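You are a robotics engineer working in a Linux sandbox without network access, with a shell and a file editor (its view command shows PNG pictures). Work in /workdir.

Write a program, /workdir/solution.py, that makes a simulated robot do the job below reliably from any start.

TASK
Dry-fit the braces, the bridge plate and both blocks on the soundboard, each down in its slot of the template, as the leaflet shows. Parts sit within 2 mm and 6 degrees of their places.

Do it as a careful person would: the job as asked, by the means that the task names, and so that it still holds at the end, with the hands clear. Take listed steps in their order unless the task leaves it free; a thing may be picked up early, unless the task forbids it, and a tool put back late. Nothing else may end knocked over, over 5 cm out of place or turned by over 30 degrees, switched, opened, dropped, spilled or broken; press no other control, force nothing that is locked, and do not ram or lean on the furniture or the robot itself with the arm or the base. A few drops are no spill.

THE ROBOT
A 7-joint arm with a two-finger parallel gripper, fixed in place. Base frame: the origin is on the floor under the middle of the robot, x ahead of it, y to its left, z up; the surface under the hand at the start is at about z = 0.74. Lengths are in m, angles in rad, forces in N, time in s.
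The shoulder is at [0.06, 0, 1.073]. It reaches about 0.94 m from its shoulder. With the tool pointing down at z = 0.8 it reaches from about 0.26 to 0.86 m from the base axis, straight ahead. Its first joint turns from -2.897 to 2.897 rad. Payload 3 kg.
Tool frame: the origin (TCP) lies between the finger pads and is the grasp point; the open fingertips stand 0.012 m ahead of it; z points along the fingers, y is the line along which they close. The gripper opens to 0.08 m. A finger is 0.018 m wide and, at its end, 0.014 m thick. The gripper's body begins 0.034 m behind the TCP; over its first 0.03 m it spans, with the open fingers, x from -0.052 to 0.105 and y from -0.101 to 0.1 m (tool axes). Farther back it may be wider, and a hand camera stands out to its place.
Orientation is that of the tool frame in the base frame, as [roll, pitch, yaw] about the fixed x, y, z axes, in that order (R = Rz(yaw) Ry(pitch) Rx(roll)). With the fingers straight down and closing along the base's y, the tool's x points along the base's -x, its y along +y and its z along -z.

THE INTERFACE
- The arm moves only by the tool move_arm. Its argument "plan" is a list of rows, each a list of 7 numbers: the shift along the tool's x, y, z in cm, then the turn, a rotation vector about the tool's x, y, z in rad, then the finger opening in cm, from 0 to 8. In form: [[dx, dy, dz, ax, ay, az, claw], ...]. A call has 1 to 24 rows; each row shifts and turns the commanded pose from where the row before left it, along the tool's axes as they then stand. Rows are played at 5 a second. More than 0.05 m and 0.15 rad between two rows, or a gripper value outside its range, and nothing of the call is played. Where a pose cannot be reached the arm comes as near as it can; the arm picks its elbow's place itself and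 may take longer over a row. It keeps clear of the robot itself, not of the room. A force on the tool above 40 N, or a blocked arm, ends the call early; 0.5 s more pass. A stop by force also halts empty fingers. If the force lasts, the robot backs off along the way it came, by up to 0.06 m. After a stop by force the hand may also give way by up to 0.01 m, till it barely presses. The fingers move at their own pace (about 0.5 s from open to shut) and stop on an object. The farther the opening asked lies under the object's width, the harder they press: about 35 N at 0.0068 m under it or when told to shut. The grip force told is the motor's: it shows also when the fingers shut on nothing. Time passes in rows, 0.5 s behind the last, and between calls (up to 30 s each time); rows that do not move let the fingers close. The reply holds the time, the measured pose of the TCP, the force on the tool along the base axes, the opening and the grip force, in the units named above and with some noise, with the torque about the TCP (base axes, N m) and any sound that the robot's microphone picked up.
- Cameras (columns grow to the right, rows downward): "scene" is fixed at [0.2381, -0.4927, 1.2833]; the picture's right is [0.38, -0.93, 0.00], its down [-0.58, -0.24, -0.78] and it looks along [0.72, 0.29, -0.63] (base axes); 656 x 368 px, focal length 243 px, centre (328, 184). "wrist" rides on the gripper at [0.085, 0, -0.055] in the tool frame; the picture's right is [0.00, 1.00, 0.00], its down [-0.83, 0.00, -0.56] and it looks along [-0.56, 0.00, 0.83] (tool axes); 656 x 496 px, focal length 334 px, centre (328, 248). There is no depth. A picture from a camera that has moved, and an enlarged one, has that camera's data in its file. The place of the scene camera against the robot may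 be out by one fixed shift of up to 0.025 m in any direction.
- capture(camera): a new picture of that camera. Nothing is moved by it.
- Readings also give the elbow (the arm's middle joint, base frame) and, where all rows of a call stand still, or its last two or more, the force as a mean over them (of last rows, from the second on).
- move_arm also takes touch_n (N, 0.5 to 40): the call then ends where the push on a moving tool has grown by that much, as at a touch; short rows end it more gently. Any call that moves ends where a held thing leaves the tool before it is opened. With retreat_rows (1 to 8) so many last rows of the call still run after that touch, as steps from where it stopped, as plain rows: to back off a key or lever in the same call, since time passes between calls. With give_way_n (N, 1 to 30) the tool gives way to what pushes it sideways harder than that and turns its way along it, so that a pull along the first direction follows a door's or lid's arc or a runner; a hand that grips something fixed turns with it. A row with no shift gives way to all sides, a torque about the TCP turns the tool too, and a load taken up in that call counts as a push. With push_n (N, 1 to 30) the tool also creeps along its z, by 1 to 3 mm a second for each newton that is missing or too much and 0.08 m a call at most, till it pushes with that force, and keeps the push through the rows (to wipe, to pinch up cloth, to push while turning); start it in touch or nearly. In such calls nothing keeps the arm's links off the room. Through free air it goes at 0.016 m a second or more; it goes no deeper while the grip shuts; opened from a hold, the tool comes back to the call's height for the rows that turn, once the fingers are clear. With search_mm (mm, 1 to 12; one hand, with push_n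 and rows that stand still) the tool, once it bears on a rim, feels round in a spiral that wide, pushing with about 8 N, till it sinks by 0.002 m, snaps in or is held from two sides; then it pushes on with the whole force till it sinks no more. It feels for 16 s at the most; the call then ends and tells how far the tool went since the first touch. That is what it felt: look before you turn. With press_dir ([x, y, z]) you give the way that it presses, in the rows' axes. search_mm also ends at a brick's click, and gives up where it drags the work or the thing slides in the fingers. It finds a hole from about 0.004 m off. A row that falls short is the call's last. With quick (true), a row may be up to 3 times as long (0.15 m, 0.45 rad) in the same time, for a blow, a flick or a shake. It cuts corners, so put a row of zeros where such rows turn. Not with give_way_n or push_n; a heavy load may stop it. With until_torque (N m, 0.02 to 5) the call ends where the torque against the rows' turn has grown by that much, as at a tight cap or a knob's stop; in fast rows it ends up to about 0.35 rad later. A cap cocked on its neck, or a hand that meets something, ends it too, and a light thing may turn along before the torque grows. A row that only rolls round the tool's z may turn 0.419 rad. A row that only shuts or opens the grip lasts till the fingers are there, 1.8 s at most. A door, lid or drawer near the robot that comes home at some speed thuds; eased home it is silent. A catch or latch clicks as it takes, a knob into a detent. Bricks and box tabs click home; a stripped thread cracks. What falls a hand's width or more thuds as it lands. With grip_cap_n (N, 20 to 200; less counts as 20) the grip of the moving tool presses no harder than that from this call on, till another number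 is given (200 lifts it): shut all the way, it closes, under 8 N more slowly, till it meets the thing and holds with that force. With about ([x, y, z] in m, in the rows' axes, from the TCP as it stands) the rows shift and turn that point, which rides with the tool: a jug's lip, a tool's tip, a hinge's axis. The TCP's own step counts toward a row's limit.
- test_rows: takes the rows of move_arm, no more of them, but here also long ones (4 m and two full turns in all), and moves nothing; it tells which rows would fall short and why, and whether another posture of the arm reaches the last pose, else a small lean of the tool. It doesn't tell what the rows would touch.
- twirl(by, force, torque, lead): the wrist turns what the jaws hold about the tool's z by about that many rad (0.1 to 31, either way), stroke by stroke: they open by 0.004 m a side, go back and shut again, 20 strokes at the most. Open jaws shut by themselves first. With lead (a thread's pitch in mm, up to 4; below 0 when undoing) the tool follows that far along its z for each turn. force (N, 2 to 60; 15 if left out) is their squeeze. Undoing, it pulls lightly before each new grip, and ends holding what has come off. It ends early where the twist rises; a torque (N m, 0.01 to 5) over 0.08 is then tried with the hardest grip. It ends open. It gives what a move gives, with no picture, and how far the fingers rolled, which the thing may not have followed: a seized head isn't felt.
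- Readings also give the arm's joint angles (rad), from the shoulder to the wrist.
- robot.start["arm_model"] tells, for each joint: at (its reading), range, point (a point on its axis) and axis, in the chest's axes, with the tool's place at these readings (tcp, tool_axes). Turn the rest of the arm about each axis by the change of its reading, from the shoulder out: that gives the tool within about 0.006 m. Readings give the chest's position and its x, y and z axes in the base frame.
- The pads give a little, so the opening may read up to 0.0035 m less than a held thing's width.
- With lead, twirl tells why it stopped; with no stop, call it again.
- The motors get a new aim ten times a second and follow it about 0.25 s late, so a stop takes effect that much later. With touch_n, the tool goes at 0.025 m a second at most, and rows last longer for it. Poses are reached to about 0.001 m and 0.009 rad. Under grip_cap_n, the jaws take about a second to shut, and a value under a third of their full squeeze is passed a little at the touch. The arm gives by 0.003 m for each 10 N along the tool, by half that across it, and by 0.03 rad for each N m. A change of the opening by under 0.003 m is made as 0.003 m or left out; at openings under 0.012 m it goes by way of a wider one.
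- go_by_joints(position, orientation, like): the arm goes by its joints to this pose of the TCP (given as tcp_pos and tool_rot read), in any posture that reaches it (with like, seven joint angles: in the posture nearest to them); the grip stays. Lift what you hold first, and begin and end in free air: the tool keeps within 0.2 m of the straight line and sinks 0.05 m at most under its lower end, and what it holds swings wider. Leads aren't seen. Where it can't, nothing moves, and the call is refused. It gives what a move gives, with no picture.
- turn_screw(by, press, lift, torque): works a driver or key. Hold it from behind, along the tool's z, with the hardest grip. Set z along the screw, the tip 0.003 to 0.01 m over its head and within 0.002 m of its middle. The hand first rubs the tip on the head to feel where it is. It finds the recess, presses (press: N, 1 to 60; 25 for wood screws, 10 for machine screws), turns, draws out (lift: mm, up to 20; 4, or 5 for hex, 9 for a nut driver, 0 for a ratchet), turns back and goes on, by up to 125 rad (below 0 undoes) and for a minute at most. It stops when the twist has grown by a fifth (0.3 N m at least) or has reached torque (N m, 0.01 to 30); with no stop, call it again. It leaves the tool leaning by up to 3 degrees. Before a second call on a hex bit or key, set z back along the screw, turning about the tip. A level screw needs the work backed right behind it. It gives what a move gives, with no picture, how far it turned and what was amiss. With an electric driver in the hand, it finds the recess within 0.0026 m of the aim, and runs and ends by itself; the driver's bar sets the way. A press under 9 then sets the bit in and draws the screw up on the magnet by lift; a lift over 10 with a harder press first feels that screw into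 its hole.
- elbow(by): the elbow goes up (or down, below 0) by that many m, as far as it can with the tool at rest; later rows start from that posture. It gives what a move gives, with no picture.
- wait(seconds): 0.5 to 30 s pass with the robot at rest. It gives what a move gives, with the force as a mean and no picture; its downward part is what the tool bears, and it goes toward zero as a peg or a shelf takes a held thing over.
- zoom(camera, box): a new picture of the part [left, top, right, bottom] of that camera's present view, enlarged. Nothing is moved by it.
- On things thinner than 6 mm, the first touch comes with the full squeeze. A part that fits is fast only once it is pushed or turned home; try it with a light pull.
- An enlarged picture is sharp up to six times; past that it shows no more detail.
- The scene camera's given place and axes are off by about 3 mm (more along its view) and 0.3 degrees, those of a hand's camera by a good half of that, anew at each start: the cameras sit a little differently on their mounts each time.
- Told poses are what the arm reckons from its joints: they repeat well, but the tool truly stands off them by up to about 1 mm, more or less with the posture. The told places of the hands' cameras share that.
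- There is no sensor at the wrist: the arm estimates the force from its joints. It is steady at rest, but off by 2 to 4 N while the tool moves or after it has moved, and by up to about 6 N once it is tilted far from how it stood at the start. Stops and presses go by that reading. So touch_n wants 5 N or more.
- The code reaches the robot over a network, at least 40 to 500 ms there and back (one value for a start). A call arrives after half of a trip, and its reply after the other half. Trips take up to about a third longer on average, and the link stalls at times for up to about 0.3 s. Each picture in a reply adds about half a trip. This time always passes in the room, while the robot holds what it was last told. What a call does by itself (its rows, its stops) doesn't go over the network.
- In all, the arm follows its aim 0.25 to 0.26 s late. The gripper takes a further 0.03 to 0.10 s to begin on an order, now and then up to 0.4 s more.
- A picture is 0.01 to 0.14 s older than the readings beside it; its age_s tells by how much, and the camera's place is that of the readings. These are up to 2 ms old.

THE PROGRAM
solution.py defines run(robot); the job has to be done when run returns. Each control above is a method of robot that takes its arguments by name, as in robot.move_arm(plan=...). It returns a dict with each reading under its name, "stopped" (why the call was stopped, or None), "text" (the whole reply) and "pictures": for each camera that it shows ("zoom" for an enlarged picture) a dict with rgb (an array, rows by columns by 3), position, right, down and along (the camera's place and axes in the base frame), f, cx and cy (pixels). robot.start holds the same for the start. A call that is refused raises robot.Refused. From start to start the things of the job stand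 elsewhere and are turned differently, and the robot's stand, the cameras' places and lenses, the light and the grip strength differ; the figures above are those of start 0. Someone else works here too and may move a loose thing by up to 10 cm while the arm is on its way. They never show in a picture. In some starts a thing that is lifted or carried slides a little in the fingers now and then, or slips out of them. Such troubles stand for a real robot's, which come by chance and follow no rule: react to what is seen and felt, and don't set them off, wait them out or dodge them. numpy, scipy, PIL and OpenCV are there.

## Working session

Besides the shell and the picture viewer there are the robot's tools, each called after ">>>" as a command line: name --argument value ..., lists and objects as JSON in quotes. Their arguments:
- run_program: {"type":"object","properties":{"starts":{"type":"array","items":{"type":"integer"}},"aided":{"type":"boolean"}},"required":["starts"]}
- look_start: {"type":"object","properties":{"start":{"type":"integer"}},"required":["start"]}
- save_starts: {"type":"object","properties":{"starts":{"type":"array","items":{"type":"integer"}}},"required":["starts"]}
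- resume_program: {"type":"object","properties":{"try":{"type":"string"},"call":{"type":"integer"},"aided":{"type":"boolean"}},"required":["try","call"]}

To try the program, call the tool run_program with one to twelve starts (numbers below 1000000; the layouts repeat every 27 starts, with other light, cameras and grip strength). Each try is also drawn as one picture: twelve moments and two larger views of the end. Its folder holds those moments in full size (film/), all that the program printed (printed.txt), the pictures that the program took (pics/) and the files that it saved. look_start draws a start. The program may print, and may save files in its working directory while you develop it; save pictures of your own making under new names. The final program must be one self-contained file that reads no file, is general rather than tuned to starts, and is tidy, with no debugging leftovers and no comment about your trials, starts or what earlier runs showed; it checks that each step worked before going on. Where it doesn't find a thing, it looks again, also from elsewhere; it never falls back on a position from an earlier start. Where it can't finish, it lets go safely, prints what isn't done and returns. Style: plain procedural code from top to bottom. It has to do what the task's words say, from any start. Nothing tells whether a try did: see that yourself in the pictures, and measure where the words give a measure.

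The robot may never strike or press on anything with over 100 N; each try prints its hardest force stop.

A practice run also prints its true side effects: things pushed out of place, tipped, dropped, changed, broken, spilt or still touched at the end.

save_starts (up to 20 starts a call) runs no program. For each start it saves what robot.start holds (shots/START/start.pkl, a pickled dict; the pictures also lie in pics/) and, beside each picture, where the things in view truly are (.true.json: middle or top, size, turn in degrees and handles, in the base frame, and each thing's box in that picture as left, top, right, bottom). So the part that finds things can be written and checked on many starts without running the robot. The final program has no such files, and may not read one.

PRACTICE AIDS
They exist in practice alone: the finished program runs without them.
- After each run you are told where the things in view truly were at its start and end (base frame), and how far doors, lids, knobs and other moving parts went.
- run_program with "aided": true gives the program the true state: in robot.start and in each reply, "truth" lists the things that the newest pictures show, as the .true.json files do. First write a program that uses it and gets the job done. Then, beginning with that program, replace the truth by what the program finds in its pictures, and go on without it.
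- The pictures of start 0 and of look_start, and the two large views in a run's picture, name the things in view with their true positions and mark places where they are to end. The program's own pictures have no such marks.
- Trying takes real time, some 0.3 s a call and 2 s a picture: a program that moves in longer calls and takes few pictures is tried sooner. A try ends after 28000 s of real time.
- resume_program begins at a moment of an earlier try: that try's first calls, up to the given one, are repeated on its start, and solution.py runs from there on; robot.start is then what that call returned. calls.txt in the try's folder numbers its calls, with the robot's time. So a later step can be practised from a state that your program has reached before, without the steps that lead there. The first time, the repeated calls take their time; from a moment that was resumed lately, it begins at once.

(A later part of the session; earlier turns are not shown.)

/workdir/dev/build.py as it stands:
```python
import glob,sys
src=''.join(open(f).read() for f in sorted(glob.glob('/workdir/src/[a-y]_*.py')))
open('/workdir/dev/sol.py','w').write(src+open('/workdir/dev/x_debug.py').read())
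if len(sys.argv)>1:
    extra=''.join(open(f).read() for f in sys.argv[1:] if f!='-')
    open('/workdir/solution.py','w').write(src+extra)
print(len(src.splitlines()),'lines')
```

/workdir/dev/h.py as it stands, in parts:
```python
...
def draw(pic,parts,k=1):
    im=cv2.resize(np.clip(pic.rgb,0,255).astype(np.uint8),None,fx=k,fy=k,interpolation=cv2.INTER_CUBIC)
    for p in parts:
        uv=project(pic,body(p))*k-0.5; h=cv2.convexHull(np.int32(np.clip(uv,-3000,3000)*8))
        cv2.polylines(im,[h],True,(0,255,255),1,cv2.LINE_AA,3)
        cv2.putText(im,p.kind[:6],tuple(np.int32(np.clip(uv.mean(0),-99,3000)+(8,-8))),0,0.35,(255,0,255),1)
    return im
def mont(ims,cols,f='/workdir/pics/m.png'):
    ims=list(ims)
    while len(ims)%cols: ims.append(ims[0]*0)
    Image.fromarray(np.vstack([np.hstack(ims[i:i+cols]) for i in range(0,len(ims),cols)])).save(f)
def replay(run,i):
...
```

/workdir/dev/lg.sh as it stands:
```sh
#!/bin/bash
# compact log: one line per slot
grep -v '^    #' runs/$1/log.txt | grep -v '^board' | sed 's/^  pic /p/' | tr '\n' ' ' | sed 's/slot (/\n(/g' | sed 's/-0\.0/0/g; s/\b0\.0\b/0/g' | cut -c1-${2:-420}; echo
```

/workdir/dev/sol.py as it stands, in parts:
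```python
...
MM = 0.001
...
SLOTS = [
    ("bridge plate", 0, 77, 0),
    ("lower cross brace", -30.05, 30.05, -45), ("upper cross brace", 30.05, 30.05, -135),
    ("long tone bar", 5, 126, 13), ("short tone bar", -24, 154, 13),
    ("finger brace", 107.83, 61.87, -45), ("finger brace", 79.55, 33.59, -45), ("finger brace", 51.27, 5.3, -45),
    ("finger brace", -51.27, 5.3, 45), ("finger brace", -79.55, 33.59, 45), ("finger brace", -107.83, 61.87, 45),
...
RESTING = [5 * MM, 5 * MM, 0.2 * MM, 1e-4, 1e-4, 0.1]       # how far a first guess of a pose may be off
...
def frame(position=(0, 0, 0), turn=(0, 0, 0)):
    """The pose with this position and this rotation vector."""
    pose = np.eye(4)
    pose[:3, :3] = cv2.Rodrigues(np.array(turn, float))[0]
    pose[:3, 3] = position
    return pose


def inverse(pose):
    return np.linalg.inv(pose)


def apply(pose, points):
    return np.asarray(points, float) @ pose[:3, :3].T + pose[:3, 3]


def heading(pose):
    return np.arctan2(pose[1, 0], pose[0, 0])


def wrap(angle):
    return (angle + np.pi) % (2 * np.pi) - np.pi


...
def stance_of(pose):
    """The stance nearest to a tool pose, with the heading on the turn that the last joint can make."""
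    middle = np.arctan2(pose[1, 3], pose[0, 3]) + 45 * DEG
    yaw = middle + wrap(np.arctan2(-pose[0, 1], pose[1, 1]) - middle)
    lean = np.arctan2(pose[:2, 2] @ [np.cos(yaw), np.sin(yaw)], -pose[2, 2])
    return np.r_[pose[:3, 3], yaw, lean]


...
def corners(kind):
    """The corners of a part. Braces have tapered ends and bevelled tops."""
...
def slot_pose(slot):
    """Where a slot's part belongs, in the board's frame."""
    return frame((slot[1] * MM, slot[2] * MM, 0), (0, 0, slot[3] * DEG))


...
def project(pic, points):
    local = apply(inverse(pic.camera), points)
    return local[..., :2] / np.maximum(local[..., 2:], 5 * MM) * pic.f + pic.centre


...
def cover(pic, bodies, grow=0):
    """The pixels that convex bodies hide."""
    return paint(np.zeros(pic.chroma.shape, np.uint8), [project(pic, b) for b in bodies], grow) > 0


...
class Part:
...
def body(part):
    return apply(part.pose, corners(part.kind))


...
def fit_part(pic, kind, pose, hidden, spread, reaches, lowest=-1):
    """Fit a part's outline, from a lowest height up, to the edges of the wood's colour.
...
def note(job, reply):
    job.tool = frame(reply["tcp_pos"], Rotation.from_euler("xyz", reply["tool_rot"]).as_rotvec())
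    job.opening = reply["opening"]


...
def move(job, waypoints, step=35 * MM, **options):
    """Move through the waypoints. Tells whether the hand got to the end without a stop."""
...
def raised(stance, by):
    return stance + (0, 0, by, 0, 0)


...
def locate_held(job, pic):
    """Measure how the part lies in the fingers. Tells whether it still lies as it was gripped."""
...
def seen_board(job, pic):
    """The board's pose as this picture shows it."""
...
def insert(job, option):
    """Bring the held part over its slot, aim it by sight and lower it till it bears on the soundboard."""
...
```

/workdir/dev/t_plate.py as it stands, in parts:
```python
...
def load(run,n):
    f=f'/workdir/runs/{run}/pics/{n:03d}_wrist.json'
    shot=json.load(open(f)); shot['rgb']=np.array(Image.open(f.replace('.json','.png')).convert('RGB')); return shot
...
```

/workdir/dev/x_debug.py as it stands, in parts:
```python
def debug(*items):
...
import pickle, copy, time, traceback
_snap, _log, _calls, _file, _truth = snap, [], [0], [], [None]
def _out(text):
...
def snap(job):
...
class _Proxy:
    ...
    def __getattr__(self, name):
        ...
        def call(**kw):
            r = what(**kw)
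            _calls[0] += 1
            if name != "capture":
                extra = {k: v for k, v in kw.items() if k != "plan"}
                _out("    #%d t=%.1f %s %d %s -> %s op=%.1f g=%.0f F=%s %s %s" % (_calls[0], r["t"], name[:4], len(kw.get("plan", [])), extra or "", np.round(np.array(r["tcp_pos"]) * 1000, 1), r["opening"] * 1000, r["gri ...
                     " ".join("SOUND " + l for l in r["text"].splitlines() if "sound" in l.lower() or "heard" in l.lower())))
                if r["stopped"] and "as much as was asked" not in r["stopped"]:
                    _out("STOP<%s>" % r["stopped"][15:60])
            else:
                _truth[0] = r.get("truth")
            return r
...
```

View /workdir/pics/m.png

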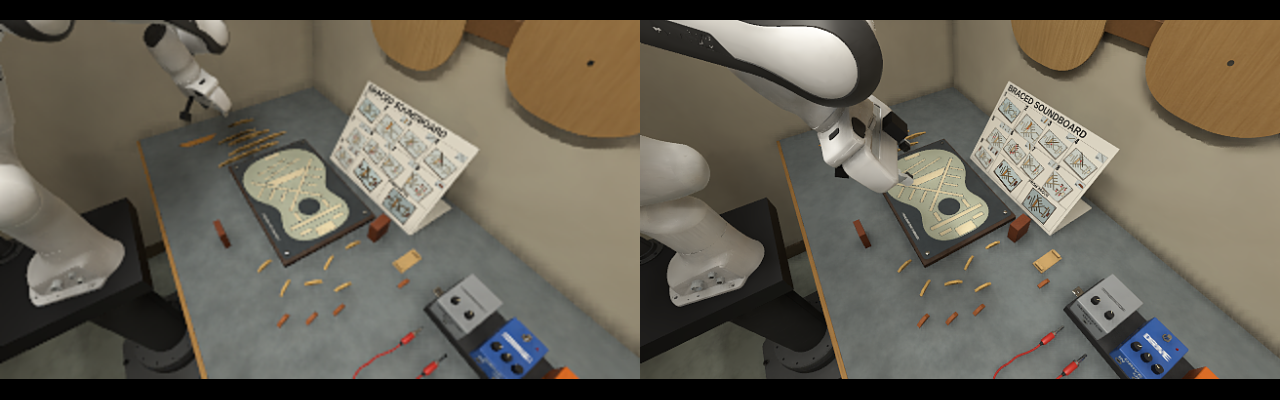

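```bash
cd /workdir && python3 - <<'E'
s=open('dev/x_debug.py').read()
s=s.replace('''            r = what(**kw)
''','''            if _calls[0] > 750 or time.time() - _t0 > 2400:
                raise RuntimeError("dev limit")
            r = what(**kw)
''').replace('_snap, _log,','_t0 = time.time()\n_snap, _log,')
s=s.replace('''F=%s %s %s" % (''','''F=%s q=%s e=%s %s %s" % (''').replace('''np.round(r["force"], 0), ''','''np.round(r["force"], 0), np.round(r["joint angles"], 1), np.int32(np.array(r["elbow"]) * 100), ''')
open('dev/x_debug.py','w').write(s)
E
python3 - <<'E'
import pickle,numpy as np
d=pickle.load(open('/workdir/shots/20/start.pkl','rb')); print(d.keys())
for k,v in d['arm_model'].items(): print(k,np.round(v,3) if not isinstance(v,str) else v)
E
cat > solution.py <<'E'
import numpy as np
def show(r): print(np.round(r["tcp_pos"],3), np.round(r["tool_rot"],2), np.round(r["joint angles"],2), np.round(r["elbow"],3), r["stopped"])
def run(robot):
    show(robot.start)
    r=robot.elbow(by=0.3); show(r); print(r["text"])
    r=robot.elbow(by=0.3); show(r)
E
rm -rf runs/022_start20/pics/[0-9][0-9][0-9][0-9]*_wrist.*
```

```text
dict_keys(['stopped', 'text', 't', 'tcp_pos', 'tool_rot', 'force', 'torque', 'opening', 'grip_force', 'joint angles', 'elbow', 'chest position', 'chest axes', 'pictures', 'arm_model'])
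at [ 0.11  -0.467 -0.802  2.408 -0.372  1.1   -0.46 ]
range [[-2.862  2.862]
 [-1.728  1.728]
 [-2.862  2.862]
 [ 0.105  3.037]
 [-2.862  2.862]
 [-0.576  3.124]
 [-3.648  2.077]]
point [[ 0.06   0.     0.   ]
 [ 0.06   0.     0.   ]
 [-0.082 -0.016  0.282]
 [-0.024 -0.069  0.308]
 [ 0.3   -0.263  0.202]
 [ 0.3   -0.263  0.202]
 [ 0.379 -0.302  0.095]]
axis [[ 0.     0.     1.   ]
 [-0.11   0.994  0.   ]
 [-0.448 -0.05   0.893]
 [ 0.562  0.762  0.324]
 [ 0.798 -0.396 -0.454]
 [ 0.444  0.896  0.   ]
 [ 0.     0.    -1.   ]]Traceback (most recent call last):
  File "<stdin>", line 3, in <module>
    return _wrapfunc(a, 'round', decimals=decimals, out=out)
    return _wrapit(obj, method, *args, **kwds)
    result = getattr(arr, method)(*args, **kwds)
numpy._core._exceptions._UFuncOutputCastingError: Cannot cast ufunc 'multiply' output from dtype('float64') to dtype('bool') with casting rule 'same_kind'
```

>>> resume_program --try "022_start20" --call 35

```text
start 20: the program ran to its end; ended at 99 s after 2 calls; force stops 0; side effects: br plate is still touched; picture: runs/023_start20/film.png
truly, at the start (base frame, m): lower cross brace middle [0.603, 0.204, 0.748], turned 4.0 degrees; upper cross brace middle [0.659, 0.247, 0.747], turned 4.0 degrees; transverse bar middle [0.642, 0.302, 0.747], turned 1.0 degrees; long tone bar middle [0.601, 0.336, 0.746], turned 5.0 degrees; short tone bar middle [0.65, 0.418, 0.746], turned -3.0 degrees; finger brace middle [0.46, -0.265, 0.746], turned 19.0 degrees; finger brace middle [0.617, -0.35, 0.746], turned 30.0 degrees; finger brace middle [0.481, -0.351, 0.746], turned 34.0 degrees; finger brace middle [0.708, -0.339, 0.746], turned -4.0 degrees; finger brace middle [0.551, -0.378, 0.746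], turned -21.0 degrees; finger brace middle [0.611, -0.429, 0.746], turned -5.0 degrees; cedar brace middle [0.502, -0.454, 0.745], turned 14.0 degrees; cedar brace middle [0.754, -0.505, 0.745], turned 0.0 degrees; cedar brace middle [0.44, -0.422, 0.745], turned 20.0 degrees; cedar brace middle [0.57, -0.471, 0.745], turned 10.0 degrees; neck block middle [0.793, -0.347, 0.774], turned -80.0 degrees
truly, at the end (base frame, m): lower cross brace middle [0.603, 0.204, 0.748], turned 4.0 degrees; upper cross brace middle [0.659, 0.247, 0.747], turned 4.0 degrees; transverse bar middle [0.642, 0.302, 0.747], turned 1.0 degrees; long tone bar middle [0.601, 0.336, 0.746], turned 5.0 degrees; short tone bar middle [0.65, 0.418, 0.746], turned -3.0 degrees; finger brace middle [0.46, -0.265, 0.746], turned 19.0 degrees; finger brace middle [0.617, -0.35, 0.746], turned 30.0 degrees; finger brace middle [0.481, -0.351, 0.746], turned 34.0 degrees; finger brace middle [0.708, -0.339, 0.746], turned -4.0 degrees; finger brace middle [0.551, -0.378, 0.746], turned -21.0 degrees; finger brace middle [0.611, -0.429, 0.746], turned -5.0 degrees; cedar brace middle [0.502, -0.454, 0.745], turned 14.0 degrees; cedar brace middle [0.754, -0.505, 0.745], turned 0.0 degrees; cedar brace middle [0.44, -0.422, 0.745], turned 20.0 degrees; cedar brace middle [0.57, -0.471, 0.745], turned 10.0 degrees; neck block middle [0.793, -0.347, 0.774], turned -80.0 degrees
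[0.484 0.211 0.837] [-3.14  0.42 -3.13] [ 0.9   0.42 -0.17  2.28  2.14 -0.26 -1.45] [0.197 0.15  1.329] None
[0.484 0.211 0.837] [-3.14  0.42 -3.13] [ 0.9   0.42 -0.17  2.28  2.14 -0.26 -1.45] [0.197 0.149 1.329] None
t: 98.5
tcp_pos: [0.4844, 0.2109, 0.8368]
tool_rot: [-3.138, 0.421, -3.129]
force: [1.7, -3.6, 1.7]
torque: [0.42, 0.19, 0.17]
opening: 0.029
grip_force: 44.0
joint angles: [0.897, 0.415, -0.168, 2.278, 2.142, -0.257, -1.449]
elbow: [0.197, 0.1491, 1.3289]
out of reach, approached as far as the arm can: row 1
chest position: [-0.0002, -0.0001, 1.073]
chest axes: [[1.0, 0.0, 0.0], [0.0, 1.0, 0.0], [0.0, 0.0, 1.0]]
[0.484 0.211 0.837] [-3.14  0.42 -3.13] [ 0.9   0.42 -0.17  2.28  2.14 -0.26 -1.45] [0.197 0.149 1.329] None
```

```bash
cd /workdir && lgf(){ grep -v '^    #' runs/$1/log.txt | grep -v '^board' | grep -v '  stray' | sed 's/^  pic /p/' | tr '\n' ' ' | sed 's/slot (/\n(/g' | sed 's/-0\.0\b/0/g; s/\b0\.0\b/0/g' | cut -c1-${2:-420}; echo; }; declare -f lgf | tail -n +3 | head -n -1 > dev/lg.sh; dev/lg.sh 022_start0 900 | sed -n 2p; echo; dev/lg.sh 022_start9 700 | grep -E "FAILED"; echo; dev/lg.sh 022_start4 900 | grep -E "FAILED|TROUBLE"; echo;  dev/lg.sh 022_start1 1000 | grep -E "FAILED|TROUBLE"
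```

```text
('bridge plate', 0, 77, 0) p3 p4 plan bridge plate [-46.2 0 9.0 | 169.1 0 61.6] 34.67 False p5 p6 p7 p8 found bridge plate [97.5 -410.2 -8.0 | 0 0 13.9] False plan bridge plate [-46.2 0 9.0 | 169.1 0 61.6] 34.67 False p9 p10 found bridge plate [97.6 -410.2 -8.0 | 0 0 13.9] False plan bridge plate [-46.2 0 9.0 | 169.1 0 61.6] 34.67 False p11 p12 found bridge plate [97.5 -410.3 -8.0 | 0 0 13.9] False plan bridge plate [-46.2 0 9.0 | 169.1 0 61.6] 34.67 False p13 p14 found bridge plate [97.5 -410.3 -8.0 | 0 0 13.9] False plan bridge plate [-46.2 0 9.0 | 169.1 0 61.6] 34.67 False p15 p16 found bridge plate [97.5 -410.2 -8.0 | 0 0 13.9] False plan bridge plate [-46.2 0 9.0 | 169.1 0 61.6] 34.67 False p17 p18 found bridge plate [97.6 -410.3 -8.0 | 0 0 13.9] False plan bridge plate [-46.2 0 9.0 | 169.1 0 61.6] 34.67 False p19 p20 found bridge plate [97.5 -410.3 -8.0 | 0 0 13.9] False plan bridg

('upper cross brace', 30.05, 30.05, -135) no plan FAILED 

('finger brace', 79.55, 33.59, -45) plan finger brace [0 0 16.8 | 0 180.0 0] 0.28 True p26 STOP<10: the held thing left the tool; the command> TROUBLE 0.00 p27 p28 found finger brace [28.1 -121.1 3.0 | 0 0 156.4] True p29 p30 found finger brace [-240.4 80.9 -21.0 | 0 0 0.3] False plan finger brace [0 0 16.8 | 0 180.0 0] 0.32 True p31 p32 held [-0.6 -0.6 0 | 0 0 0] 0.45 1.00 [1 1] down [0.2 0.1 -0.2 | -0.1 -0.1 0] -0.25 p33 seated [-0.1 0 0 | 0 0 0] 0.10 0.82 1.00 
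('finger brace', 51.27, 5.3, -45) plan finger brace [0 0 16.8 | 0 180.0 0] 0.42 True p34 STOP<7: the held thing left the tool; the commande> TROUBLE 0.00 p35 p36 found finger brace [-40.2 -150.3 3.0 | 0 0 -1.7] True p37 p38 found finger brace [-59.4 -319.0 -21.0 | 0 0 -179.8] False plan finger brace [0 0 16.8 | -180.0 0 0] 0.22 True p39 p40 held [-0.4 0.5 0 | 0 0 0.1] 0.45 1.00 [1 1] down [-0.4 0.7 0.1 | 0.2 -0.1 -0.2] -0.28 p41 seated [0.2 0.3 0 | 0 0 -0.2] 0.45 0.82 1.00 
('finger brace', -107.83, 61.87, 45) plan finger brace [9.3 0 16.8 | -180.0 0 0] 1.13 True p48 p49 held [0.7 0.4 0 | 0 0 0] 0.24 1.00 [0 1] down [-0.4 -0.2 -0.4 | 0.1 0 0] -0.57 p50 seated [3.0 -0.6 0 | 0 0 -0.1] 3.07 0.78 1.00 p51 p52 found finger brace [-107.9 62.1 3.0 | 0 0 45.0] True p53 p54 found finger brace [-240.2 80.6 -21.0 | 0 0 90.4] False plan finger brace [0 0 16.8 | 0 180.0 0] 0.26 True p55 p56 held [-2.7 -0.7 0 | 0 0 0.2] 0.44 1.00 [1 0] down [0.6 0 6.9 | 0.4 0.1 0] 5.93 p57 held [-1.8 0.2 0 | 0 0 0] 0.45 1.00 [1 0] down [-0.5 -0.2 7.0 | -0.2 -0.2 0] 5.73 TROUBLE 5.90 p58 p59 found finger brace [-239.3 83.6 -21.0 | 0 0 90.4] False plan finger brace [0 0 16.8 | 0 180.0 0] 0.26 True p60 p61 held [-0.6 -0.4 0 | 0 0 0] 0.39 1.00 [1 0] down [0.2 0.3 0.3 | 0.2 -0.2 0] -0.18 p62 seated [-2.9 0.4 0 | 0 0 0.1] 2.96 0.80 1.00 p63 p64 found finger brace [-107.7 62.0 3.0 | 0 0 45.0] T
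('transverse bar', 0, -122, 0) plan transverse bar [-9.8 0 16.8 | 0 180.0 0] 0.22 True p70 STOP<18: the held thing left the tool; the command> TROUBLE 0.00 p71 p72 found transverse bar [2.3 -102.6 3.0 | 0 0 1.0] True p73 p74 found transverse bar [-30.4 -280.5 -21.0 | 0 0 0.6] False plan transverse bar [-9.8 0 16.8 | 0 180.0 0] 0.22 True p75 p76 held [0.2 -0.1 0 | 0 0 0.1] 0.80 1.00 [1 1] down [-0.3 0.1 1.4 | -0.3 -0.3 0.1] 0.37 p77 seated [-0.5 0.2 0.1 | 0 0 0] 0.56 0.94 1.00 

('finger brace', 107.83, 61.87, -45) plan finger brace [0 0 16.8 | -180.0 0 0] 0.15 True p32 STOP<5: the held thing left the tool; the commande> TROUBLE 0.00 p33 p34 found finger brace [-151.2 -293.0 -20.9 | 0 0 157.1] False plan finger brace [0 0 16.8 | 0 180.0 0] 0.15 True p35 p36 held [-0.2 0.4 0 | 0 0 0] 0.43 1.00 [1 0] down [-0.6 0.4 2.7 | 0.1 0.1 0] 1.44 p37 seated [-2.6 0 0 | 0 0 -0.4] 2.67 0.80 1.00 p38 p39 found finger brace [107.3 61.3 3.0 | 0 0 135.2] True p40 p41 found finger brace [1.6 320.8 -21.0 | 0 0 0.2] False plan finger brace [0 0 16.8 | 0 180.0 0] 0.36 True p42 p43 held [-2.8 0.1 0 | 0 0 0.1] 0.47 1.00 [1 1] down [-0.3 0.4 3.7 | 0 0.1 0] 2.56 p44 held [-0.7 0.5 0 | 0 0 -0.1] 0.48 0.91 [1 1] down [0.6 -0.4 3.4 | 0 0 -0.1] 2.80 p45 seated [4.4 -0.3 0 | 0 0 -0.3] 4.40 0.88 1.00 p46 p47 found finger brace [109.1 59.7 3.0 | 0 0 136.0] True p48 p49 found finger brace [-119.4 320.5 -21.0 | 0 0 -179.9] False plan finger brace [0 0 16.8 | 0 180.0 0] 0.38 True p50 p51 held [-
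```

```bash
cd /workdir && dev/lg.sh 022_start9 500 | sed -n '3,4p;15,19p'; echo; dev/lg.sh 022_start4 600 | sed -n '14,15p;18,19p'; grep -A12 -m1 "^plan bridge" runs/022_start0/log.txt | cut -c1-200
```

```text
('lower cross brace', -30.05, 30.05, -45) p8 plan lower cross brace [48.0 0 16.8 | -180.0 0 0] 1.00 True p9 p10 held [-0.5 0.8 0 | 0 0 0.1] 0.70 1.00 [0 1] down [-0.3 -0.2 -0.9 | 0.1 0 0.1] -0.87 p11 seated [0.1 -0.4 0.1 | 0 0 0] 0.53 0.96 1.00 
('upper cross brace', 30.05, 30.05, -135) no plan FAILED 
('cedar brace', -52, -91, 90) plan cedar brace [0 0 16.8 | -180.0 0 0] 0.52 True p74 p75 found cedar brace [-166.9 -401.6 -21.0 | 0 0 175.5] False plan cedar brace [0 0 16.8 | 0 180.0 0] 0.47 True p76 p77 found cedar brace [-36.8 -376.4 -21.0 | 0 0 9.3] False plan cedar brace [0 0 16.8 | -180.0 0 0] 0.50 True p78 p79 found cedar brace [-167.4 -400.8 -21.0 | 0 0 -3.3] False plan cedar brace [0 0 16.8 | 0 180.0 0] 0.46 True p80 p81 found cedar brace [-38.0 -375.5 -21.0 | 0 0 11.5] False plan cedar
('cedar brace', 57, -153, 0) plan cedar brace [0 0 16.8 | 0 180.0 0] 2.57 True p92 p93 found cedar brace [-37.9 -375.8 -21.0 | 0 0 11.4] False plan cedar brace [0 0 16.8 | -180.0 0 0] 2.51 True p94 p95 found cedar brace [-167.5 -400.8 -21.0 | 0 0 -3.3] False plan cedar brace [0 0 16.8 | 0 180.0 0] 2.57 True p96 p97 found cedar brace [-37.9 -375.7 -21.0 | 0 0 11.5] False plan cedar brace [0 0 16.8 | 0 180.0 0] 2.51 True p98 p99 found cedar brace [-167.4 -400.9 -21.0 | 0 0 176.6] False plan cedar 
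('cedar brace', -57, -153, 0) plan cedar brace [0 0 16.8 | -180.0 0 0] 2.51 True p110 p111 found cedar brace [-167.6 -401.0 -21.0 | 0 0 176.6] False plan cedar brace [0 0 16.8 | -180.0 0 0] 2.52 True p112 p113 found cedar brace [-167.4 -401.1 -21.0 | 0 0 176.6] False plan cedar brace [0 0 16.8 | -180.0 0 0] 2.52 True p114 p115 found cedar brace [-167.6 -400.6 -21.0 | 0 0 176.7] False plan cedar brace [0 0 16.8 | -180.0 0 0] 2.52 True p116 p117 found cedar brace [-167.6 -401.1 -21.0 | 0 0 176.6] 
('neck block', 0, -172, 0) plan neck block [9.5 0 52.0 | -180.0 0 0] 0.74 True p128 p129 found neck block [111.6 -259.2 -21.0 | 0 0 164.3] False plan neck block [9.5 0 52.0 | -180.0 0 0] 0.75 True p130 p131 found neck block [111.7 -258.8 -21.0 | 0 0 165.0] False plan neck block [9.5 0 52.0 | -180.0 0 0] 0.74 True p132 p133 found neck block [111.8 -258.9 -21.0 | 0 0 165.2] False plan neck block [9.5 0 52.0 | -180.0 0 0] 0.74 True p134 p135 found neck block [111.7 -259.4 -21.0 | 0 0 164.3] False p
('tail block', 0, 207, 0) plan tail block [-20.7 0 53.1 | 0 172.0 0] 2.25 True p146 p147 found tail block [115.6 -323.2 -21.0 | 0 0 -179.1] False plan tail block [20.7 0 53.1 | -179.6 0 12.6] 2.25 True p148 p149 found tail block [115.7 -323.2 -21.0 | 0 0 1.0] False plan tail block [-20.7 0 53.1 | 0 172.0 0] 2.25 True p150 p151 found tail block [115.5 -323.5 -21.0 | 0 0 1.0] False plan tail block [-20.7 0 53.1 | 0 172.0 0] 2.25 True p152 p153 found tail block [115.4 -323.2 -21.0 | 0 0 0.9] False 

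('cedar brace', 52, -91, 90) plan cedar brace [0 0 16.8 | -180.0 0 0] 0.42 True p78 p79 found cedar brace [-187.4 -394.5 -21.0 | 0 0 163.3] False plan cedar brace [0 0 16.8 | 0 180.0 0] 0.39 True p80 p81 found cedar brace [-63.4 -388.3 -21.0 | 0 0 25.6] False plan cedar brace [0 0 16.8 | -180.0 0 0] 0.43 True p82 p83 found cedar brace [-187.3 -394.7 -21.0 | 0 0 163.3] False plan cedar brace [0 0 16.8 | 0 180.0 0] 0.38 True p84 p85 found cedar brace [-63.7 -388.1 -21.0 | 0 0 25.6] False plan cedar brace [0 0 16.8 | -180.0 0 0] 0.43 True p86 p87 found cedar brace [-187.4 -394.8 -21.0 | 0 0 163.3
('cedar brace', -52, -91, 90) plan cedar brace [0 0 16.8 | 0 180.0 0] 0.38 True p96 p97 found cedar brace [-63.4 -388.3 -21.0 | 0 0 25.6] False plan cedar brace [0 0 16.8 | -180.0 0 0] 0.43 True p98 p99 found cedar brace [-187.4 -394.4 -21.0 | 0 0 163.3] False plan cedar brace [0 0 16.8 | 0 180.0 0] 0.38 True p100 p101 found cedar brace [-63.4 -388.3 -21.0 | 0 0 25.6] False plan cedar brace [0 0 16.8 | -180.0 0 0] 0.43 True p102 p103 found cedar brace [-187.4 -394.7 -21.0 | 0 0 163.2] False plan cedar brace [0 0 16.8 | 0 180.0 0] 0.38 True p104 p105 found cedar brace [-63.5 -388.1 -21.0 | 0 0 
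('neck block', 0, -172, 0) plan neck block [12.8 0 54.0 | 0 -164.0 0] 14.52 False p150 p151 found neck block [155.9 -282.9 -21.0 | 0 0 151.1] False plan neck block [3.3 0 54.0 | 0 -164.0 0] 13.86 False p152 p153 found neck block [155.9 -282.8 -21.0 | 0 0 151.2] False plan neck block [3.3 0 54.0 | 0 -164.0 0] 13.86 False p154 p155 found neck block [156.3 -282.5 -21.0 | 0 0 151.2] False plan neck block [3.3 0 54.0 | 0 -164.0 0] 13.86 False p156 p157 found neck block [155.8 -282.7 -21.0 | 0 0 151.2] False plan neck block [3.3 0 54.0 | 0 -164.0 0] 13.86 False p158 p159 found neck block [155.9 -282
('tail block', 0, 207, 0) plan tail block [0 0 52.0 | 0 180.0 0] 0.52 True p168 p169 held [1.3 0.4 0 | 0 0 0.7] 0.70 1.00 [1 1] down [0.1 0.8 1.8 | 0.3 0.1 0.1] 0.87 p170 seated [-1.0 -0.1 -0.4 | 0 0 0.9] 1.26 0.90 1.00 
plan bridge plate [-46.2 0.0 9.0 | 169.1 -0.0 61.6] 34.67 False
  pic 5
    #18 t=48.0 move 16  -> [661.8 -64.8 980.9] op=80.1 g=0 F=[2. 0. 1.]  
  pic 6
    #20 t=52.8 move 16  -> [ 665.5 -403.5 1009.5] op=80.1 g=0 F=[0. 0. 0.]  
  pic 7
  pic 8
  stray bridge plate 0 [102.7 -416.2 -21.0 | -0.0 -0.0 13.9] 1.00 0.87
  stray bridge plate 0 [98.7 -413.0 -13.3 | 0.1 -2.8 15.3] 1.00 1.00
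  stray bridge plate 0.01 [97.5 -410.2 -8.0 | 0.0 0.0 13.9] 1.00 1.00
  stray bridge plate 0.01 [97.7 -410.5 -7.9 | 0.4 0.0 13.9] 1.00 1.00
found bridge plate [97.5 -410.2 -8.0 | 0.0 0.0 13.9] False
plan bridge plate [-46.2 0.0 9.0 | 169.1 -0.0 61.6] 34.67 False
```

```bash
cd /workdir && grep -A14 -m1 "^slot ('cedar" runs/022_start4/log.txt | cut -c1-150;  grep -A8 -m1 "^slot ('cedar brace', -52" runs/022_start9/log.txt | cut -c1-150; python3 - <<'E'
import sys; sys.path.insert(0,'/workdir/dev')
from h import *
for run,i in (('022_start4',79),('022_start9',75),('022_start9',11)):
    L=pickle.load(open(f'runs/{run}/log.pkl','rb'))[i]
    print(run,[(p['kind'],np.int32(p['pose'][:2,3]*1000).tolist()) for p in L['parts'] if not p['slot']])
E
```

```text
slot ('cedar brace', 52, -91, 90)
plan cedar brace [0.0 -0.0 16.8 | -180.0 0.0 0.0] 0.42 True
    #421 t=840.7 move 12  -> [ 493.  -459.   824.3] op=18.3 g=0 F=[-1.  0. -0.]  
    #422 t=842.3 move 11  -> [ 494.1 -457.7  931.4] op=79.8 g=0 F=[ 1.  1. -1.]  
    #423 t=843.3 move 8  -> [ 490.6 -456.4  931.2] op=79.8 g=0 F=[-1.  0.  0.]  
    #424 t=844.3 move 8  -> [ 490.9 -456.4  931.2] op=79.8 g=0 F=[-0.  1.  2.]  
    #425 t=845.3 move 6  -> [ 490.8 -456.4  931.1] op=79.8 g=0 F=[-0.  1.  2.]  
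    #426 t=846.3 move 4  -> [ 490.8 -456.4  931.2] op=79.8 g=0 F=[-0.  1.  2.]  
    #427 t=847.3 move 10  -> [ 491.6 -455.1  931.2] op=79.8 g=0 F=[ 1. -1.  0.]  
    #428 t=848.5 move 10  -> [ 490.8 -451.8  931.9] op=79.8 g=0 F=[-1.  2.  1.]  
    #429 t=849.5 move 10  -> [ 491.2 -451.7  932.1] op=79.8 g=0 F=[0. 1. 0.]  
    #430 t=850.5 move 8  -> [ 491.5 -451.5  931.2] op=79.8 g=0 F=[-0.  1.  1.]  
    #431 t=851.5 move 8  -> [ 492.  -450.   931.5] op=79.8 g=0 F=[0. 1. 0.]  
    #432 t=852.6 move 14  -> [ 492.8 -450.3  932.1] op=79.8 g=0 F=[-0.  2.  1.]  
    #433 t=853.6 move 14  -> [ 492.  -449.4  932.4] op=79.8 g=0 F=[1. 2. 2.]  
slot ('cedar brace', -52, -91, 90)
plan cedar brace [0.0 -0.0 16.8 | -180.0 0.0 0.0] 0.52 True
    #397 t=861.6 move 14  -> [ 525.8 -449.9  824.3] op=17.9 g=0 F=[ 0. -0.  2.]  
    #398 t=863.1 move 11  -> [ 526.4 -449.2  841.3] op=79.7 g=0 F=[-0.  0.  2.]  
    #399 t=865.0 move 10  -> [ 518.9 -448.7  927.8] op=79.7 g=0 F=[ 0. -0.  2.]  
    #400 t=866.3 move 6  -> [ 520.  -448.1  930.6] op=79.7 g=0 F=[-0.  0. -1.]  
    #401 t=867.6 move 4  -> [ 521.5 -446.2  930.4] op=79.7 g=0 F=[-0.  1.  2.]  
    #402 t=868.8 move 12  -> [ 521.5 -446.2  930.9] op=79.7 g=0 F=[ 2. -0.  1.]  
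    #403 t=870.4 move 10  -> [ 517.7 -444.5  930.5] op=79.7 g=0 F=[ 1. -2.  2.]  
022_start4 [('cedar brace', [756, -544]), ('cedar brace', [604, -473]), ('cedar brace', [726, -446]), ('tail block', [395, -165]), ('neck block', [824, -366])]
022_start9 [('cedar brace', [706, -552]), ('tail block', [782, -407]), ('neck block', [778, -343]), ('upper cross brace', [688, 180]), ('cedar brace', [628, -461])]
022_start9 [('cedar brace', [705, -552]), ('cedar brace', [498, -486]), ('cedar brace', [628, -461]), ('tail block', [781, -407]), ('cedar brace', [442, -387]), ('neck block', [779, -342]), ('finger brace', [521, -447]), ('finger brace', [624, -431]), ('finger brace', [580, -400]), ('finger brace', [700, -378]), ('finger brace', [619, -342]), ('finger brace', [442, -238]), ('upper cross brace', [688, 180]), ('lower cross brace', [635, -54]), ('transverse bar', [712, 267]), ('long tone bar', [788, 344]), ('short tone bar', [589, 389])]
```

```bash
cd /workdir && sed -n '/^    #40[0-9] /,/^    #421 /p' runs/022_start4/log.txt | grep '#' | cut -c1-120 | tail -12; cat > solution.py <<'E'
import numpy as np
def show(r): print(np.round(r["tcp_pos"],3), np.round(r["tool_rot"],2), np.round(r["joint angles"],2), np.round(r["elbow"],3), r["stopped"])
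def run(robot):
    show(robot.start); print(robot.start["text"][-400:])
    print(robot.test_rows(plan=[[0,-3,0,0,0,0,8],[3,0,0,0,0,0,8],[0,0,3,0,0,0,8]])["text"])
    r=robot.elbow(by=0.3); show(r); print(r["text"][-330:])
    r=robot.elbow(by=0.3); show(r)
    r=robot.go_by_joints(position=[0.55,-0.3,1.0],orientation=[np.pi,0,np.pi],like=[0,0.3,0,1.8,0,1.0,-0.8]); show(r)
E
```

```text
    #408 t=818.0 move 4 {'touch_n': 8} -> [ 625.6 -365.2  776.5] op=19.1 g=0 F=[1. 1. 1.]  
    #409 t=820.6 move 10 {'touch_n': 8} -> [ 625.5 -365.4  757.1] op=19.1 g=0 F=[0. 0. 2.]  
    #410 t=821.5 move 1  -> [ 625.5 -365.4  757.1] op=10.1 g=32 F=[0. 0. 2.]  
    #411 t=822.9 move 4  -> [ 625.3 -366.   781.7] op=10.1 g=32 F=[-1.  1.  1.]  
    #412 t=825.1 move 8  -> [ 655.5 -206.4  796.2] op=10.1 g=32 F=[0. 2. 1.]  
    #414 t=826.6 move 3  -> [ 654.8 -207.4  793.2] op=10.1 g=32 F=[0. 0. 1.]  
    #415 t=831.2 move 19 {'touch_n': 8} -> [ 654.9 -206.9  777.9] op=10.1 g=32 F=[1. 2. 2.] STOP stopped in row 19: the 
    #416 t=832.0 move 1  -> [ 654.4 -206.3  778.9] op=10.1 g=32 F=[2. 1. 1.]  
    #417 t=833.3 move 1  -> [ 654.5 -206.4  778.9] op=17.0 g=0 F=[0. 1. 1.]  
    #418 t=834.9 move 5  -> [ 654.5 -206.3  823.6] op=17.0 g=0 F=[-1.  1. -0.]  
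    #419 t=835.7 move 1  -> [ 654.4 -206.4  823.6] op=69.7 g=0 F=[0. 2. 0.]  
    #421 t=840.7 move 12  -> [ 493.  -459.   824.3] op=18.3 g=0 F=[-1.  0. -0.]  
```

>>> resume_program --try "022_start4" --call 422

```text
start 4: the program ran to its end; ended at 849 s after 4 calls; force stops 0; side effects: none; picture: runs/024_start4/film.png
truly, at the start (base frame, m): lower cross brace middle [0.682, 0.192, 0.748], turned 4.0 degrees; upper cross brace middle [0.674, 0.253, 0.747], turned 2.0 degrees; transverse bar middle [0.71, 0.305, 0.747], turned 1.0 degrees; long tone bar middle [0.68, 0.341, 0.746], turned -5.0 degrees; short tone bar middle [0.626, 0.413, 0.746], turned 6.0 degrees; finger brace middle [0.563, -0.344, 0.746], turned 27.0 degrees; finger brace middle [0.689, -0.351, 0.746], turned -8.0 degrees; finger brace middle [0.516, -0.388, 0.746], turned 11.0 degrees; finger brace middle [0.633, -0.396, 0.746], turned 2.0 degrees; finger brace middle [0.489, -0.317, 0.746], turned -17.0 degrees; finger brace middle [0.644, -0.43, 0.746], turned -2.0 degrees; cedar brace middle [0.479, -0.481, 0.745], turned -17.0 degrees; cedar brace middle [0.726, -0.447, 0.745], turned 6.0 degrees; cedar brace middle [0.603, -0.474, 0.745], turned 26.0 degrees; cedar brace middle [0.755, -0.545, 0.745], turned -25.0 degrees; neck block middle [0.822, -0.367, 0.774], turned -119.0 degrees
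truly, at the end (base frame, m): lower cross brace middle [0.635, -0.055, 0.768], turned -45.0 degrees; upper cross brace middle [0.695, -0.055, 0.768], turned -135.0 degrees; transverse bar middle [0.665, -0.207, 0.768], turned 0.0 degrees; long tone bar middle [0.67, 0.042, 0.767], turned 13.0 degrees; short tone bar middle [0.641, 0.069, 0.767], turned 13.0 degrees; finger brace middle [0.586, -0.051, 0.767], turned 45.0 degrees; finger brace middle [0.716, -0.079, 0.767], turned -45.0 degrees; finger brace middle [0.744, -0.051, 0.767], turned -45.0 degrees; finger brace middle [0.614, -0.08, 0.767], turned 45.0 degrees; finger brace middle [0.557, -0.023, 0.767], turned 45.0 degrees; finger brace middle [0.773, -0.023, 0.767], turned -45.0 degrees; cedar brace middle [0.479, -0.481, 0.745], turned -17.0 degrees; cedar brace middle [0.726, -0.447, 0.745], turned 6.0 degrees; cedar brace middle [0.603, -0.474, 0.745], turned 26.0 degrees; cedar brace middle [0.755, -0.545, 0.745], turned -25.0 degrees; neck block middle [0.822, -0.367, 0.774], turned -119.0 degrees
[ 0.494 -0.458  0.931] [ 3.14 -0.    2.87] [-2.86 -1.38  1.56  1.78  1.38  1.54 -1.23] [0.381 0.007 1.134] None
e: 0.1
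joint angles: [-2.859, -1.379, 1.559, 1.785, 1.379, 1.543, -1.227]
elbow: [0.3809, 0.007, 1.1341]
out of reach, approached as far as the arm can: row 5 (row 5: joint 1 at its end (1 is at the shoulder); short by 0.005 m and 0.105 rad)
joints allow a turn about the tool's z of: [3.142, -2.443]
chest position: [-0.0, -0.0, 1.073]
chest axes: [[1.0, 0.0, 0.0], [0.0, 1.0, 0.0], [0.0, 0.0, 1.0]]
would fall short: row 1 (row 1: joint 1 at its end (1 is at the shoulder); short by 0.03 m and 0.0 rad; another posture of the arm reaches the last pose)
[ 0.494 -0.458  0.931] [ 3.14 -0.    2.87] [-2.86 -1.31  1.61  1.79  1.32  1.48 -1.22] [0.377 0.006 1.152] None
-0.1, 0.6, -0.2]
torque: [-0.14, -0.16, -0.15]
opening: 0.0798
grip_force: 0.0
joint angles: [-2.859, -1.309, 1.606, 1.789, 1.319, 1.484, -1.216]
elbow: [0.377, 0.0061, 1.1521]
out of reach, approached as far as the arm can: row 1
chest position: [-0.0, -0.0, 1.073]
chest axes: [[1.0, 0.0, 0.0], [0.0, 1.0, 0.0], [0.0, 0.0, 1.0]]
[ 0.494 -0.458  0.931] [ 3.14 -0.    2.87] [-2.86 -1.31  1.61  1.79  1.32  1.48 -1.22] [0.377 0.006 1.152] None
[ 0.55 -0.3   1.  ] [-3.14 -0.   -3.14] [-0.3   0.16 -0.26  2.06  0.05  0.93 -0.59] [ 0.178 -0.058  1.372] None
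```

```bash
cd /workdir && python3 - <<'E'
import sys; sys.path.insert(0,'/workdir/dev')
from h import *
ims=[]
for run,i in (('022_start0',50),('022_start0',60),('022_start1',37),('022_start4',62)):
    job,pic=replay(run,i)
    part=min((p for p in job.parts if not p.slot),key=lambda p:np.linalg.norm(p.pose[:2,3]-job.tool[:2,3]))
    goal = seen_board(job, pic) @ inverse(job.board) @ part.pose
    hidden = cover(pic, [body(p) for p in job.parts if p is not part], 1)
    pose, share, agree = fit_part(pic, part.kind, goal, hidden, RESTING, [6 * MM, 4 * MM, 2 * MM, MM], 2.5 * MM)
    im=draw(pic,[Part('',0) for _ in ()]+[Part(part.kind,pose)],4)
    uv=project(pic,apply(goal,corners(part.kind)))*4-0.5; cv2.polylines(im,[cv2.convexHull(np.int32(uv*8))],True,(255,0,0),1,cv2.LINE_AA,3)
    c=np.int32(uv.mean(0)); ims.append(im[c[1]-300:c[1]+300,c[0]-160:c[0]+160])
mont(ims,4)
E
```

```text
board [-0.1 -0.2 0.1 | 0.1 0.0 0.0] 185
board [-0.1 -0.2 -0.1 | -0.0 -0.0 -0.0] 137
board [-0.1 -0.5 -0.3 | 0.0 -0.1 0.0] 143
board [0.1 -0.2 -0.1 | -0.0 0.0 -0.0] 46
```

View /workdir/pics/m.png

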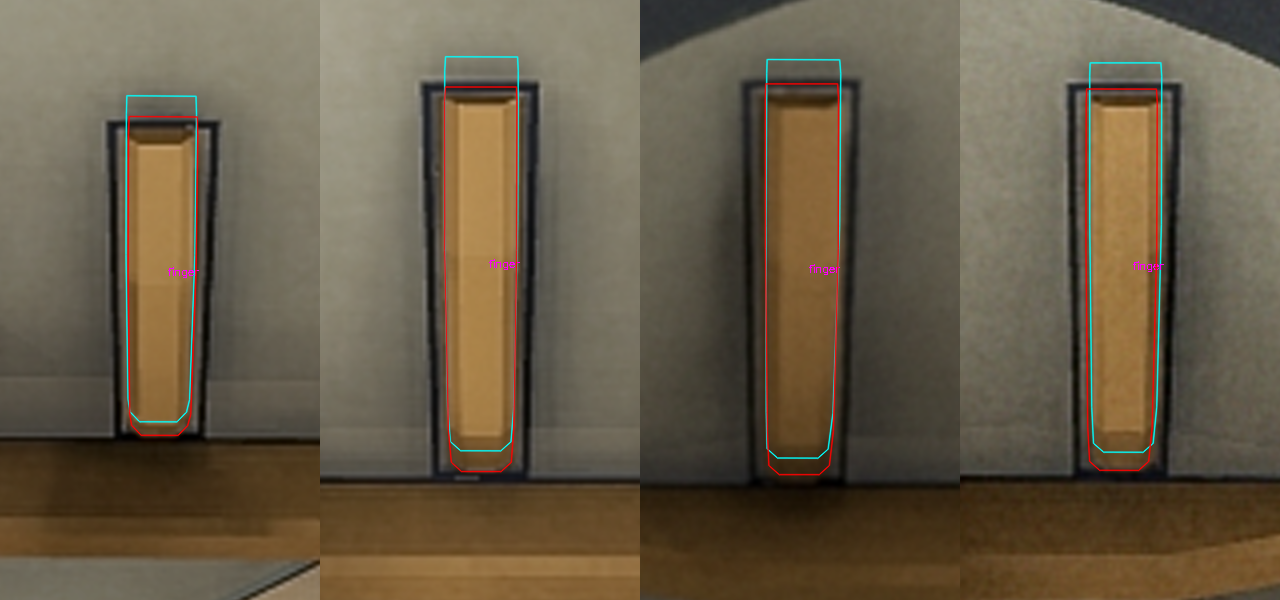

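```bash
cd /workdir && dev/lg.sh 022_start1 600 | sed -n '5,6p;18,19p'; python3 - <<'E'
import pickle,numpy as np
for s in (0,1,4,9,13):
    L=pickle.load(open(f'runs/022_start{s}/log.pkl','rb'))
    T=L[-3]['truth']
    if s==1:
        print(type(T), T if len(str(T))<200 else str(T)[:300])
        for t in (T['things'] if isinstance(T,dict) and 'things' in T else T): print(t if isinstance(t,str) else (t['name'],t['centre'],t.get('yaw'),t.get('tilt'),t.get('foot_top_z')))
E
grep -h "^down" runs/022_start{0,1,4,9,13}/log.txt | awk '{print $NF}' | sort -n | tr '\n' ' '
```

```text
('long tone bar', 5, 126, 13) plan long tone bar [30.9 0 16.8 | -180.0 0 0] 1.54 True p25 p26 held [0.1 0.4 0 | 0 0 0.1] 0.52 1.00 [0 1] down [0 0.4 1.6 | -0.3 -0.3 -0.2] 0.95 p27 seated [0.9 0.3 0.1 | 0 0 0] 0.95 0.95 0.99 
('short tone bar', -24, 154, 13) plan short tone bar [-32.2 0 16.0 | 0 164.0 0] 14.83 False p28 plan short tone bar [0 0 16.8 | -180.0 0 0] 0.08 True p29 p30 held [-0.9 0.4 0 | 0 0 -0.1] 0.63 1.00 [1 1] down [0.2 0.7 1.6 | 0 0.2 0.3] 0.68 p31 seated [2.4 0 0.1 | 0 0 0.4] 2.43 0.95 1.00 
('neck block', 0, -172, 0) plan neck block [0 0 52.0 | 0 180.0 0] 0.01 True p97 p98 held [1.9 -0.8 0 | 0 0 0.5] 0.61 1.00 [1 1] down [0.3 -0.2 2.7 | 0.2 -0.3 0.3] 1.76 p99 seated [0.9 0.4 -0.1 | 0 0 0.6] 1.27 0.80 1.00 
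('tail block', 0, 207, 0) plan tail block [-14.4 0 54.6 | 0 156.0 0] 15.45 False p100 plan tail block [0 0 52.0 | 0 180.0 0] 0.00 True p101 p102 held [0.8 0.6 0 | 0 0 0.2] 0.63 1.00 [1 1] down [1.2 0.7 1.1 | 0.3 -0.5 -0.1] 0.86 p103 seated [0.6 -0.2 -0.4 | 0 0 -0.3] 0.90 0.90 1.00 
<class 'list'> [{'name': 'lower cross brace', 'centre': [0.635, 0.045, 0.768], 'size': [0.255, 0.008, 0.015], 'yaw': -45.0, 'tilt': 0, 'foot_top_z': [0.761, 0.776]}, {'name': 'upper cross brace', 'centre': [0.695, 0.045, 0.768], 'size': [0.255, 0.008, 0.015], 'yaw': -135.0, 'tilt': 0, 'foot_top_z': [0.761, 0.776]}
('lower cross brace', [0.635, 0.045, 0.768], -45.0, 0, [0.761, 0.776])
('upper cross brace', [0.695, 0.045, 0.768], -135.0, 0, [0.761, 0.776])
('transverse bar', [0.665, -0.107, 0.768], 0.0, 0, [0.761, 0.776])
('long tone bar', [0.67, 0.142, 0.768], 13.0, 1, [0.761, 0.776])
('short tone bar', [0.643, 0.17, 0.769], 13.0, 1, [0.761, 0.777])
('finger brace', [0.717, 0.021, 0.767], -45.0, 0, [0.761, 0.773])
('finger brace', [0.773, 0.077, 0.767], -45.0, 0, [0.761, 0.773])
('finger brace', [0.745, 0.049, 0.767], -45.0, 0, [0.761, 0.773])
('finger brace', [0.585, 0.049, 0.767], 45.0, 0, [0.761, 0.773])
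('finger brace', [0.614, 0.021, 0.767], 46.0, 0, [0.761, 0.773])
('finger brace', [0.557, 0.077, 0.767], 45.0, 0, [0.761, 0.773])
('cedar brace', [0.722, -0.138, 0.766], 0.0, 0, [0.761, 0.772])
('cedar brace', [0.613, -0.075, 0.766], -90.0, 0, [0.761, 0.772])
('cedar brace', [0.717, -0.075, 0.766], 90.0, 0, [0.761, 0.772])
('cedar brace', [0.608, -0.138, 0.766], 0.0, 0, [0.761, 0.772])
('neck block', [0.666, -0.157, 0.796], -90.0, 3, [0.761, 0.832])
-1.49 -1.34 -1.22 -1.18 -1.14 -0.98 -0.91 -0.87 -0.85 -0.84 -0.83 -0.81 -0.77 -0.72 -0.71 -0.67 -0.66 -0.63 -0.62 -0.57 -0.54 -0.53 -0.53 -0.51 -0.49 -0.45 -0.44 -0.43 -0.43 -0.43 -0.41 -0.40 -0.39 -0.38 -0.37 -0.36 -0.36 -0.36 -0.33 -0.33 -0.30 -0.29 -0.29 -0.28 -0.25 -0.18 -0.13 -0.10 -0.07 -0.05 -0.02 -0.01 0.03 0.03 0.03 0.04 0.18 0.24 0.37 0.42 0.68 0.74 0.76 0.77 0.83 0.86 0.87 0.95 1.01 1.04 1.04 1.15 1.16 1.16 1.20 1.21 1.28 1.31 1.33 1.37 1.38 1.44 1.45 1.66 1.76 1.78 2.04 2.56 2.76 2.80 2.91 3.67 5.73 5.93 
```

```bash
cd /workdir && python3 - <<'E'
import pickle,numpy as np
L=pickle.load(open('runs/022_start1/log.pkl','rb')); print(L[30]['call'],L[26]['call'],L[98]['call'])
E
cat > dev/x_resume.py <<'E'

def restore(robot, run, i):
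    L = pickle.load(open(f"/workdir/runs/{run}/log.pkl", "rb"))[i]
    _file.append(open("log.txt", "w"))
    job = SimpleNamespace(**L)
    job.robot = _Proxy(robot)
    job.parts = [Part(**{k: v for k, v in p.items() if k != "held"}) for p in L["parts"]]
    job.held = next((p for p, q in zip(job.parts, L["parts"]) if q["held"]), None)
    job.shoulder = np.array([0.06, 0, 1.073])
    job.joints = np.zeros(7); job.calls = 0; job.spent = 0
    return job
E
cat > dev/x_exp.py <<'E'

def run(robot):
    job = restore(robot, "022_start1", 30)
    part = job.held; goal0 = job.board @ slot_pose(SLOTS[4])
    if abs(wrap(heading(goal0) - heading(job.tool @ job.grip))) > 1: goal0 = goal0 @ frame(turn=(0, 0, np.pi))
    pic = snap(job); locate_held(job, pic)
    goal = seen_board(job, pic) @ inverse(job.board) @ goal0
    for dx, dy in [(0,0),(-3,0),(-2.2,0),(-1.6,0),(-1,0),(-0.5,0),(0.5,0),(1,0),(1.6,0),(2.2,0),(0,-2.2),(0,-1.6),(0,-1),(0,1),(0,1.6),(0,2.2)]:
        stance = stance_of(goal @ frame((dx*MM, dy*MM, 0)) @ inverse(job.grip))
        move(job, [raised(stance, 9*MM)], 3*MM)
        move(job, [raised(stance, 5*MM)], MM)
        before = inverse(goal) @ job.tool @ job.grip
        move(job, [raised(stance, -2*MM)], 0.5*MM, touch_n=5)
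        r = job.robot.wait(seconds=0.5); note(job, r)
        debug("EXP", dx, dy, before, inverse(goal) @ job.tool @ job.grip, np.round(r["force"], 0))
        move(job, [raised(job.stance, 8*MM)], 3*MM)
    move(job, [raised(stance_of(goal @ inverse(job.grip)), 19*MM)], 3*MM)
    pic = snap(job); locate_held(job, pic); debug(_truth[0][0] if False else [t for t in _truth[0] if t["name"] == "short tone bar"])
E
python3 dev/build.py dev/x_debug.py dev/x_resume.py dev/x_exp.py
```

```text
157 130 493
1194 lines
```

>>> resume_program --try "022_start1" --call 157 --aided true

```text
start 1: the program ran to its end; ended at 547 s after 83 calls; force stops 0; side effects: br tone short is still touched; picture: runs/025_start1/film.png
truly, at the start (base frame, m): lower cross brace middle [0.714, 0.295, 0.748], turned 4.0 degrees; upper cross brace middle [0.743, 0.351, 0.747], turned 0.0 degrees; transverse bar middle [0.656, 0.399, 0.747], turned 0.0 degrees; long tone bar middle [0.678, 0.431, 0.746], turned 2.0 degrees; short tone bar middle [0.771, 0.495, 0.746], turned 32.0 degrees; finger brace middle [0.461, -0.182, 0.746], turned -29.0 degrees; finger brace middle [0.531, -0.242, 0.746], turned 20.0 degrees; finger brace middle [0.457, -0.241, 0.746], turned 0.0 degrees; finger brace middle [0.664, -0.251, 0.746], turned 17.0 degrees; finger brace middle [0.476, -0.331, 0.746], turned -19.0 degrees; finger brace middle [0.57, -0.283, 0.746], turned -20.0 degrees; cedar brace middle [0.57, -0.358, 0.745], turned 2.0 degrees; cedar brace middle [0.657, -0.362, 0.745], turned -1.0 degrees; cedar brace middle [0.515, -0.402, 0.745], turned 34.0 degrees; cedar brace middle [0.715, -0.304, 0.745], turned -16.0 degrees; neck block middle [0.753, -0.245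, 0.774], turned -95.0 degrees
truly, at the end (base frame, m): lower cross brace middle [0.635, 0.045, 0.768], turned -45.0 degrees; upper cross brace middle [0.695, 0.045, 0.768], turned -135.0 degrees; transverse bar middle [0.656, 0.399, 0.747], turned 0.0 degrees; long tone bar middle [0.67, 0.142, 0.768], turned 13.0 degrees; short tone bar middle [0.642, 0.17, 0.786], turned 13.0 degrees; finger brace middle [0.461, -0.182, 0.746], turned -29.0 degrees; finger brace middle [0.531, -0.242, 0.746], turned 20.0 degrees; finger brace middle [0.457, -0.241, 0.746], turned 0.0 degrees; finger brace middle [0.664, -0.251, 0.746], turned 17.0 degrees; finger brace middle [0.476, -0.331, 0.746], turned -19.0 degrees; finger brace middle [0.57, -0.283, 0.746], turned -20.0 degrees; cedar brace middle [0.57, -0.358, 0.745], turned 2.0 degrees; cedar brace middle [0.657, -0.362, 0.745], turned -1.0 degrees; cedar brace middle [0.515, -0.402, 0.745], turned 34.0 degrees; cedar brace middle [0.715, -0.304, 0.745], turned -16.0 degrees; neck block middle [0.423, 0.415, 0.774], turned -90.0 degrees
```

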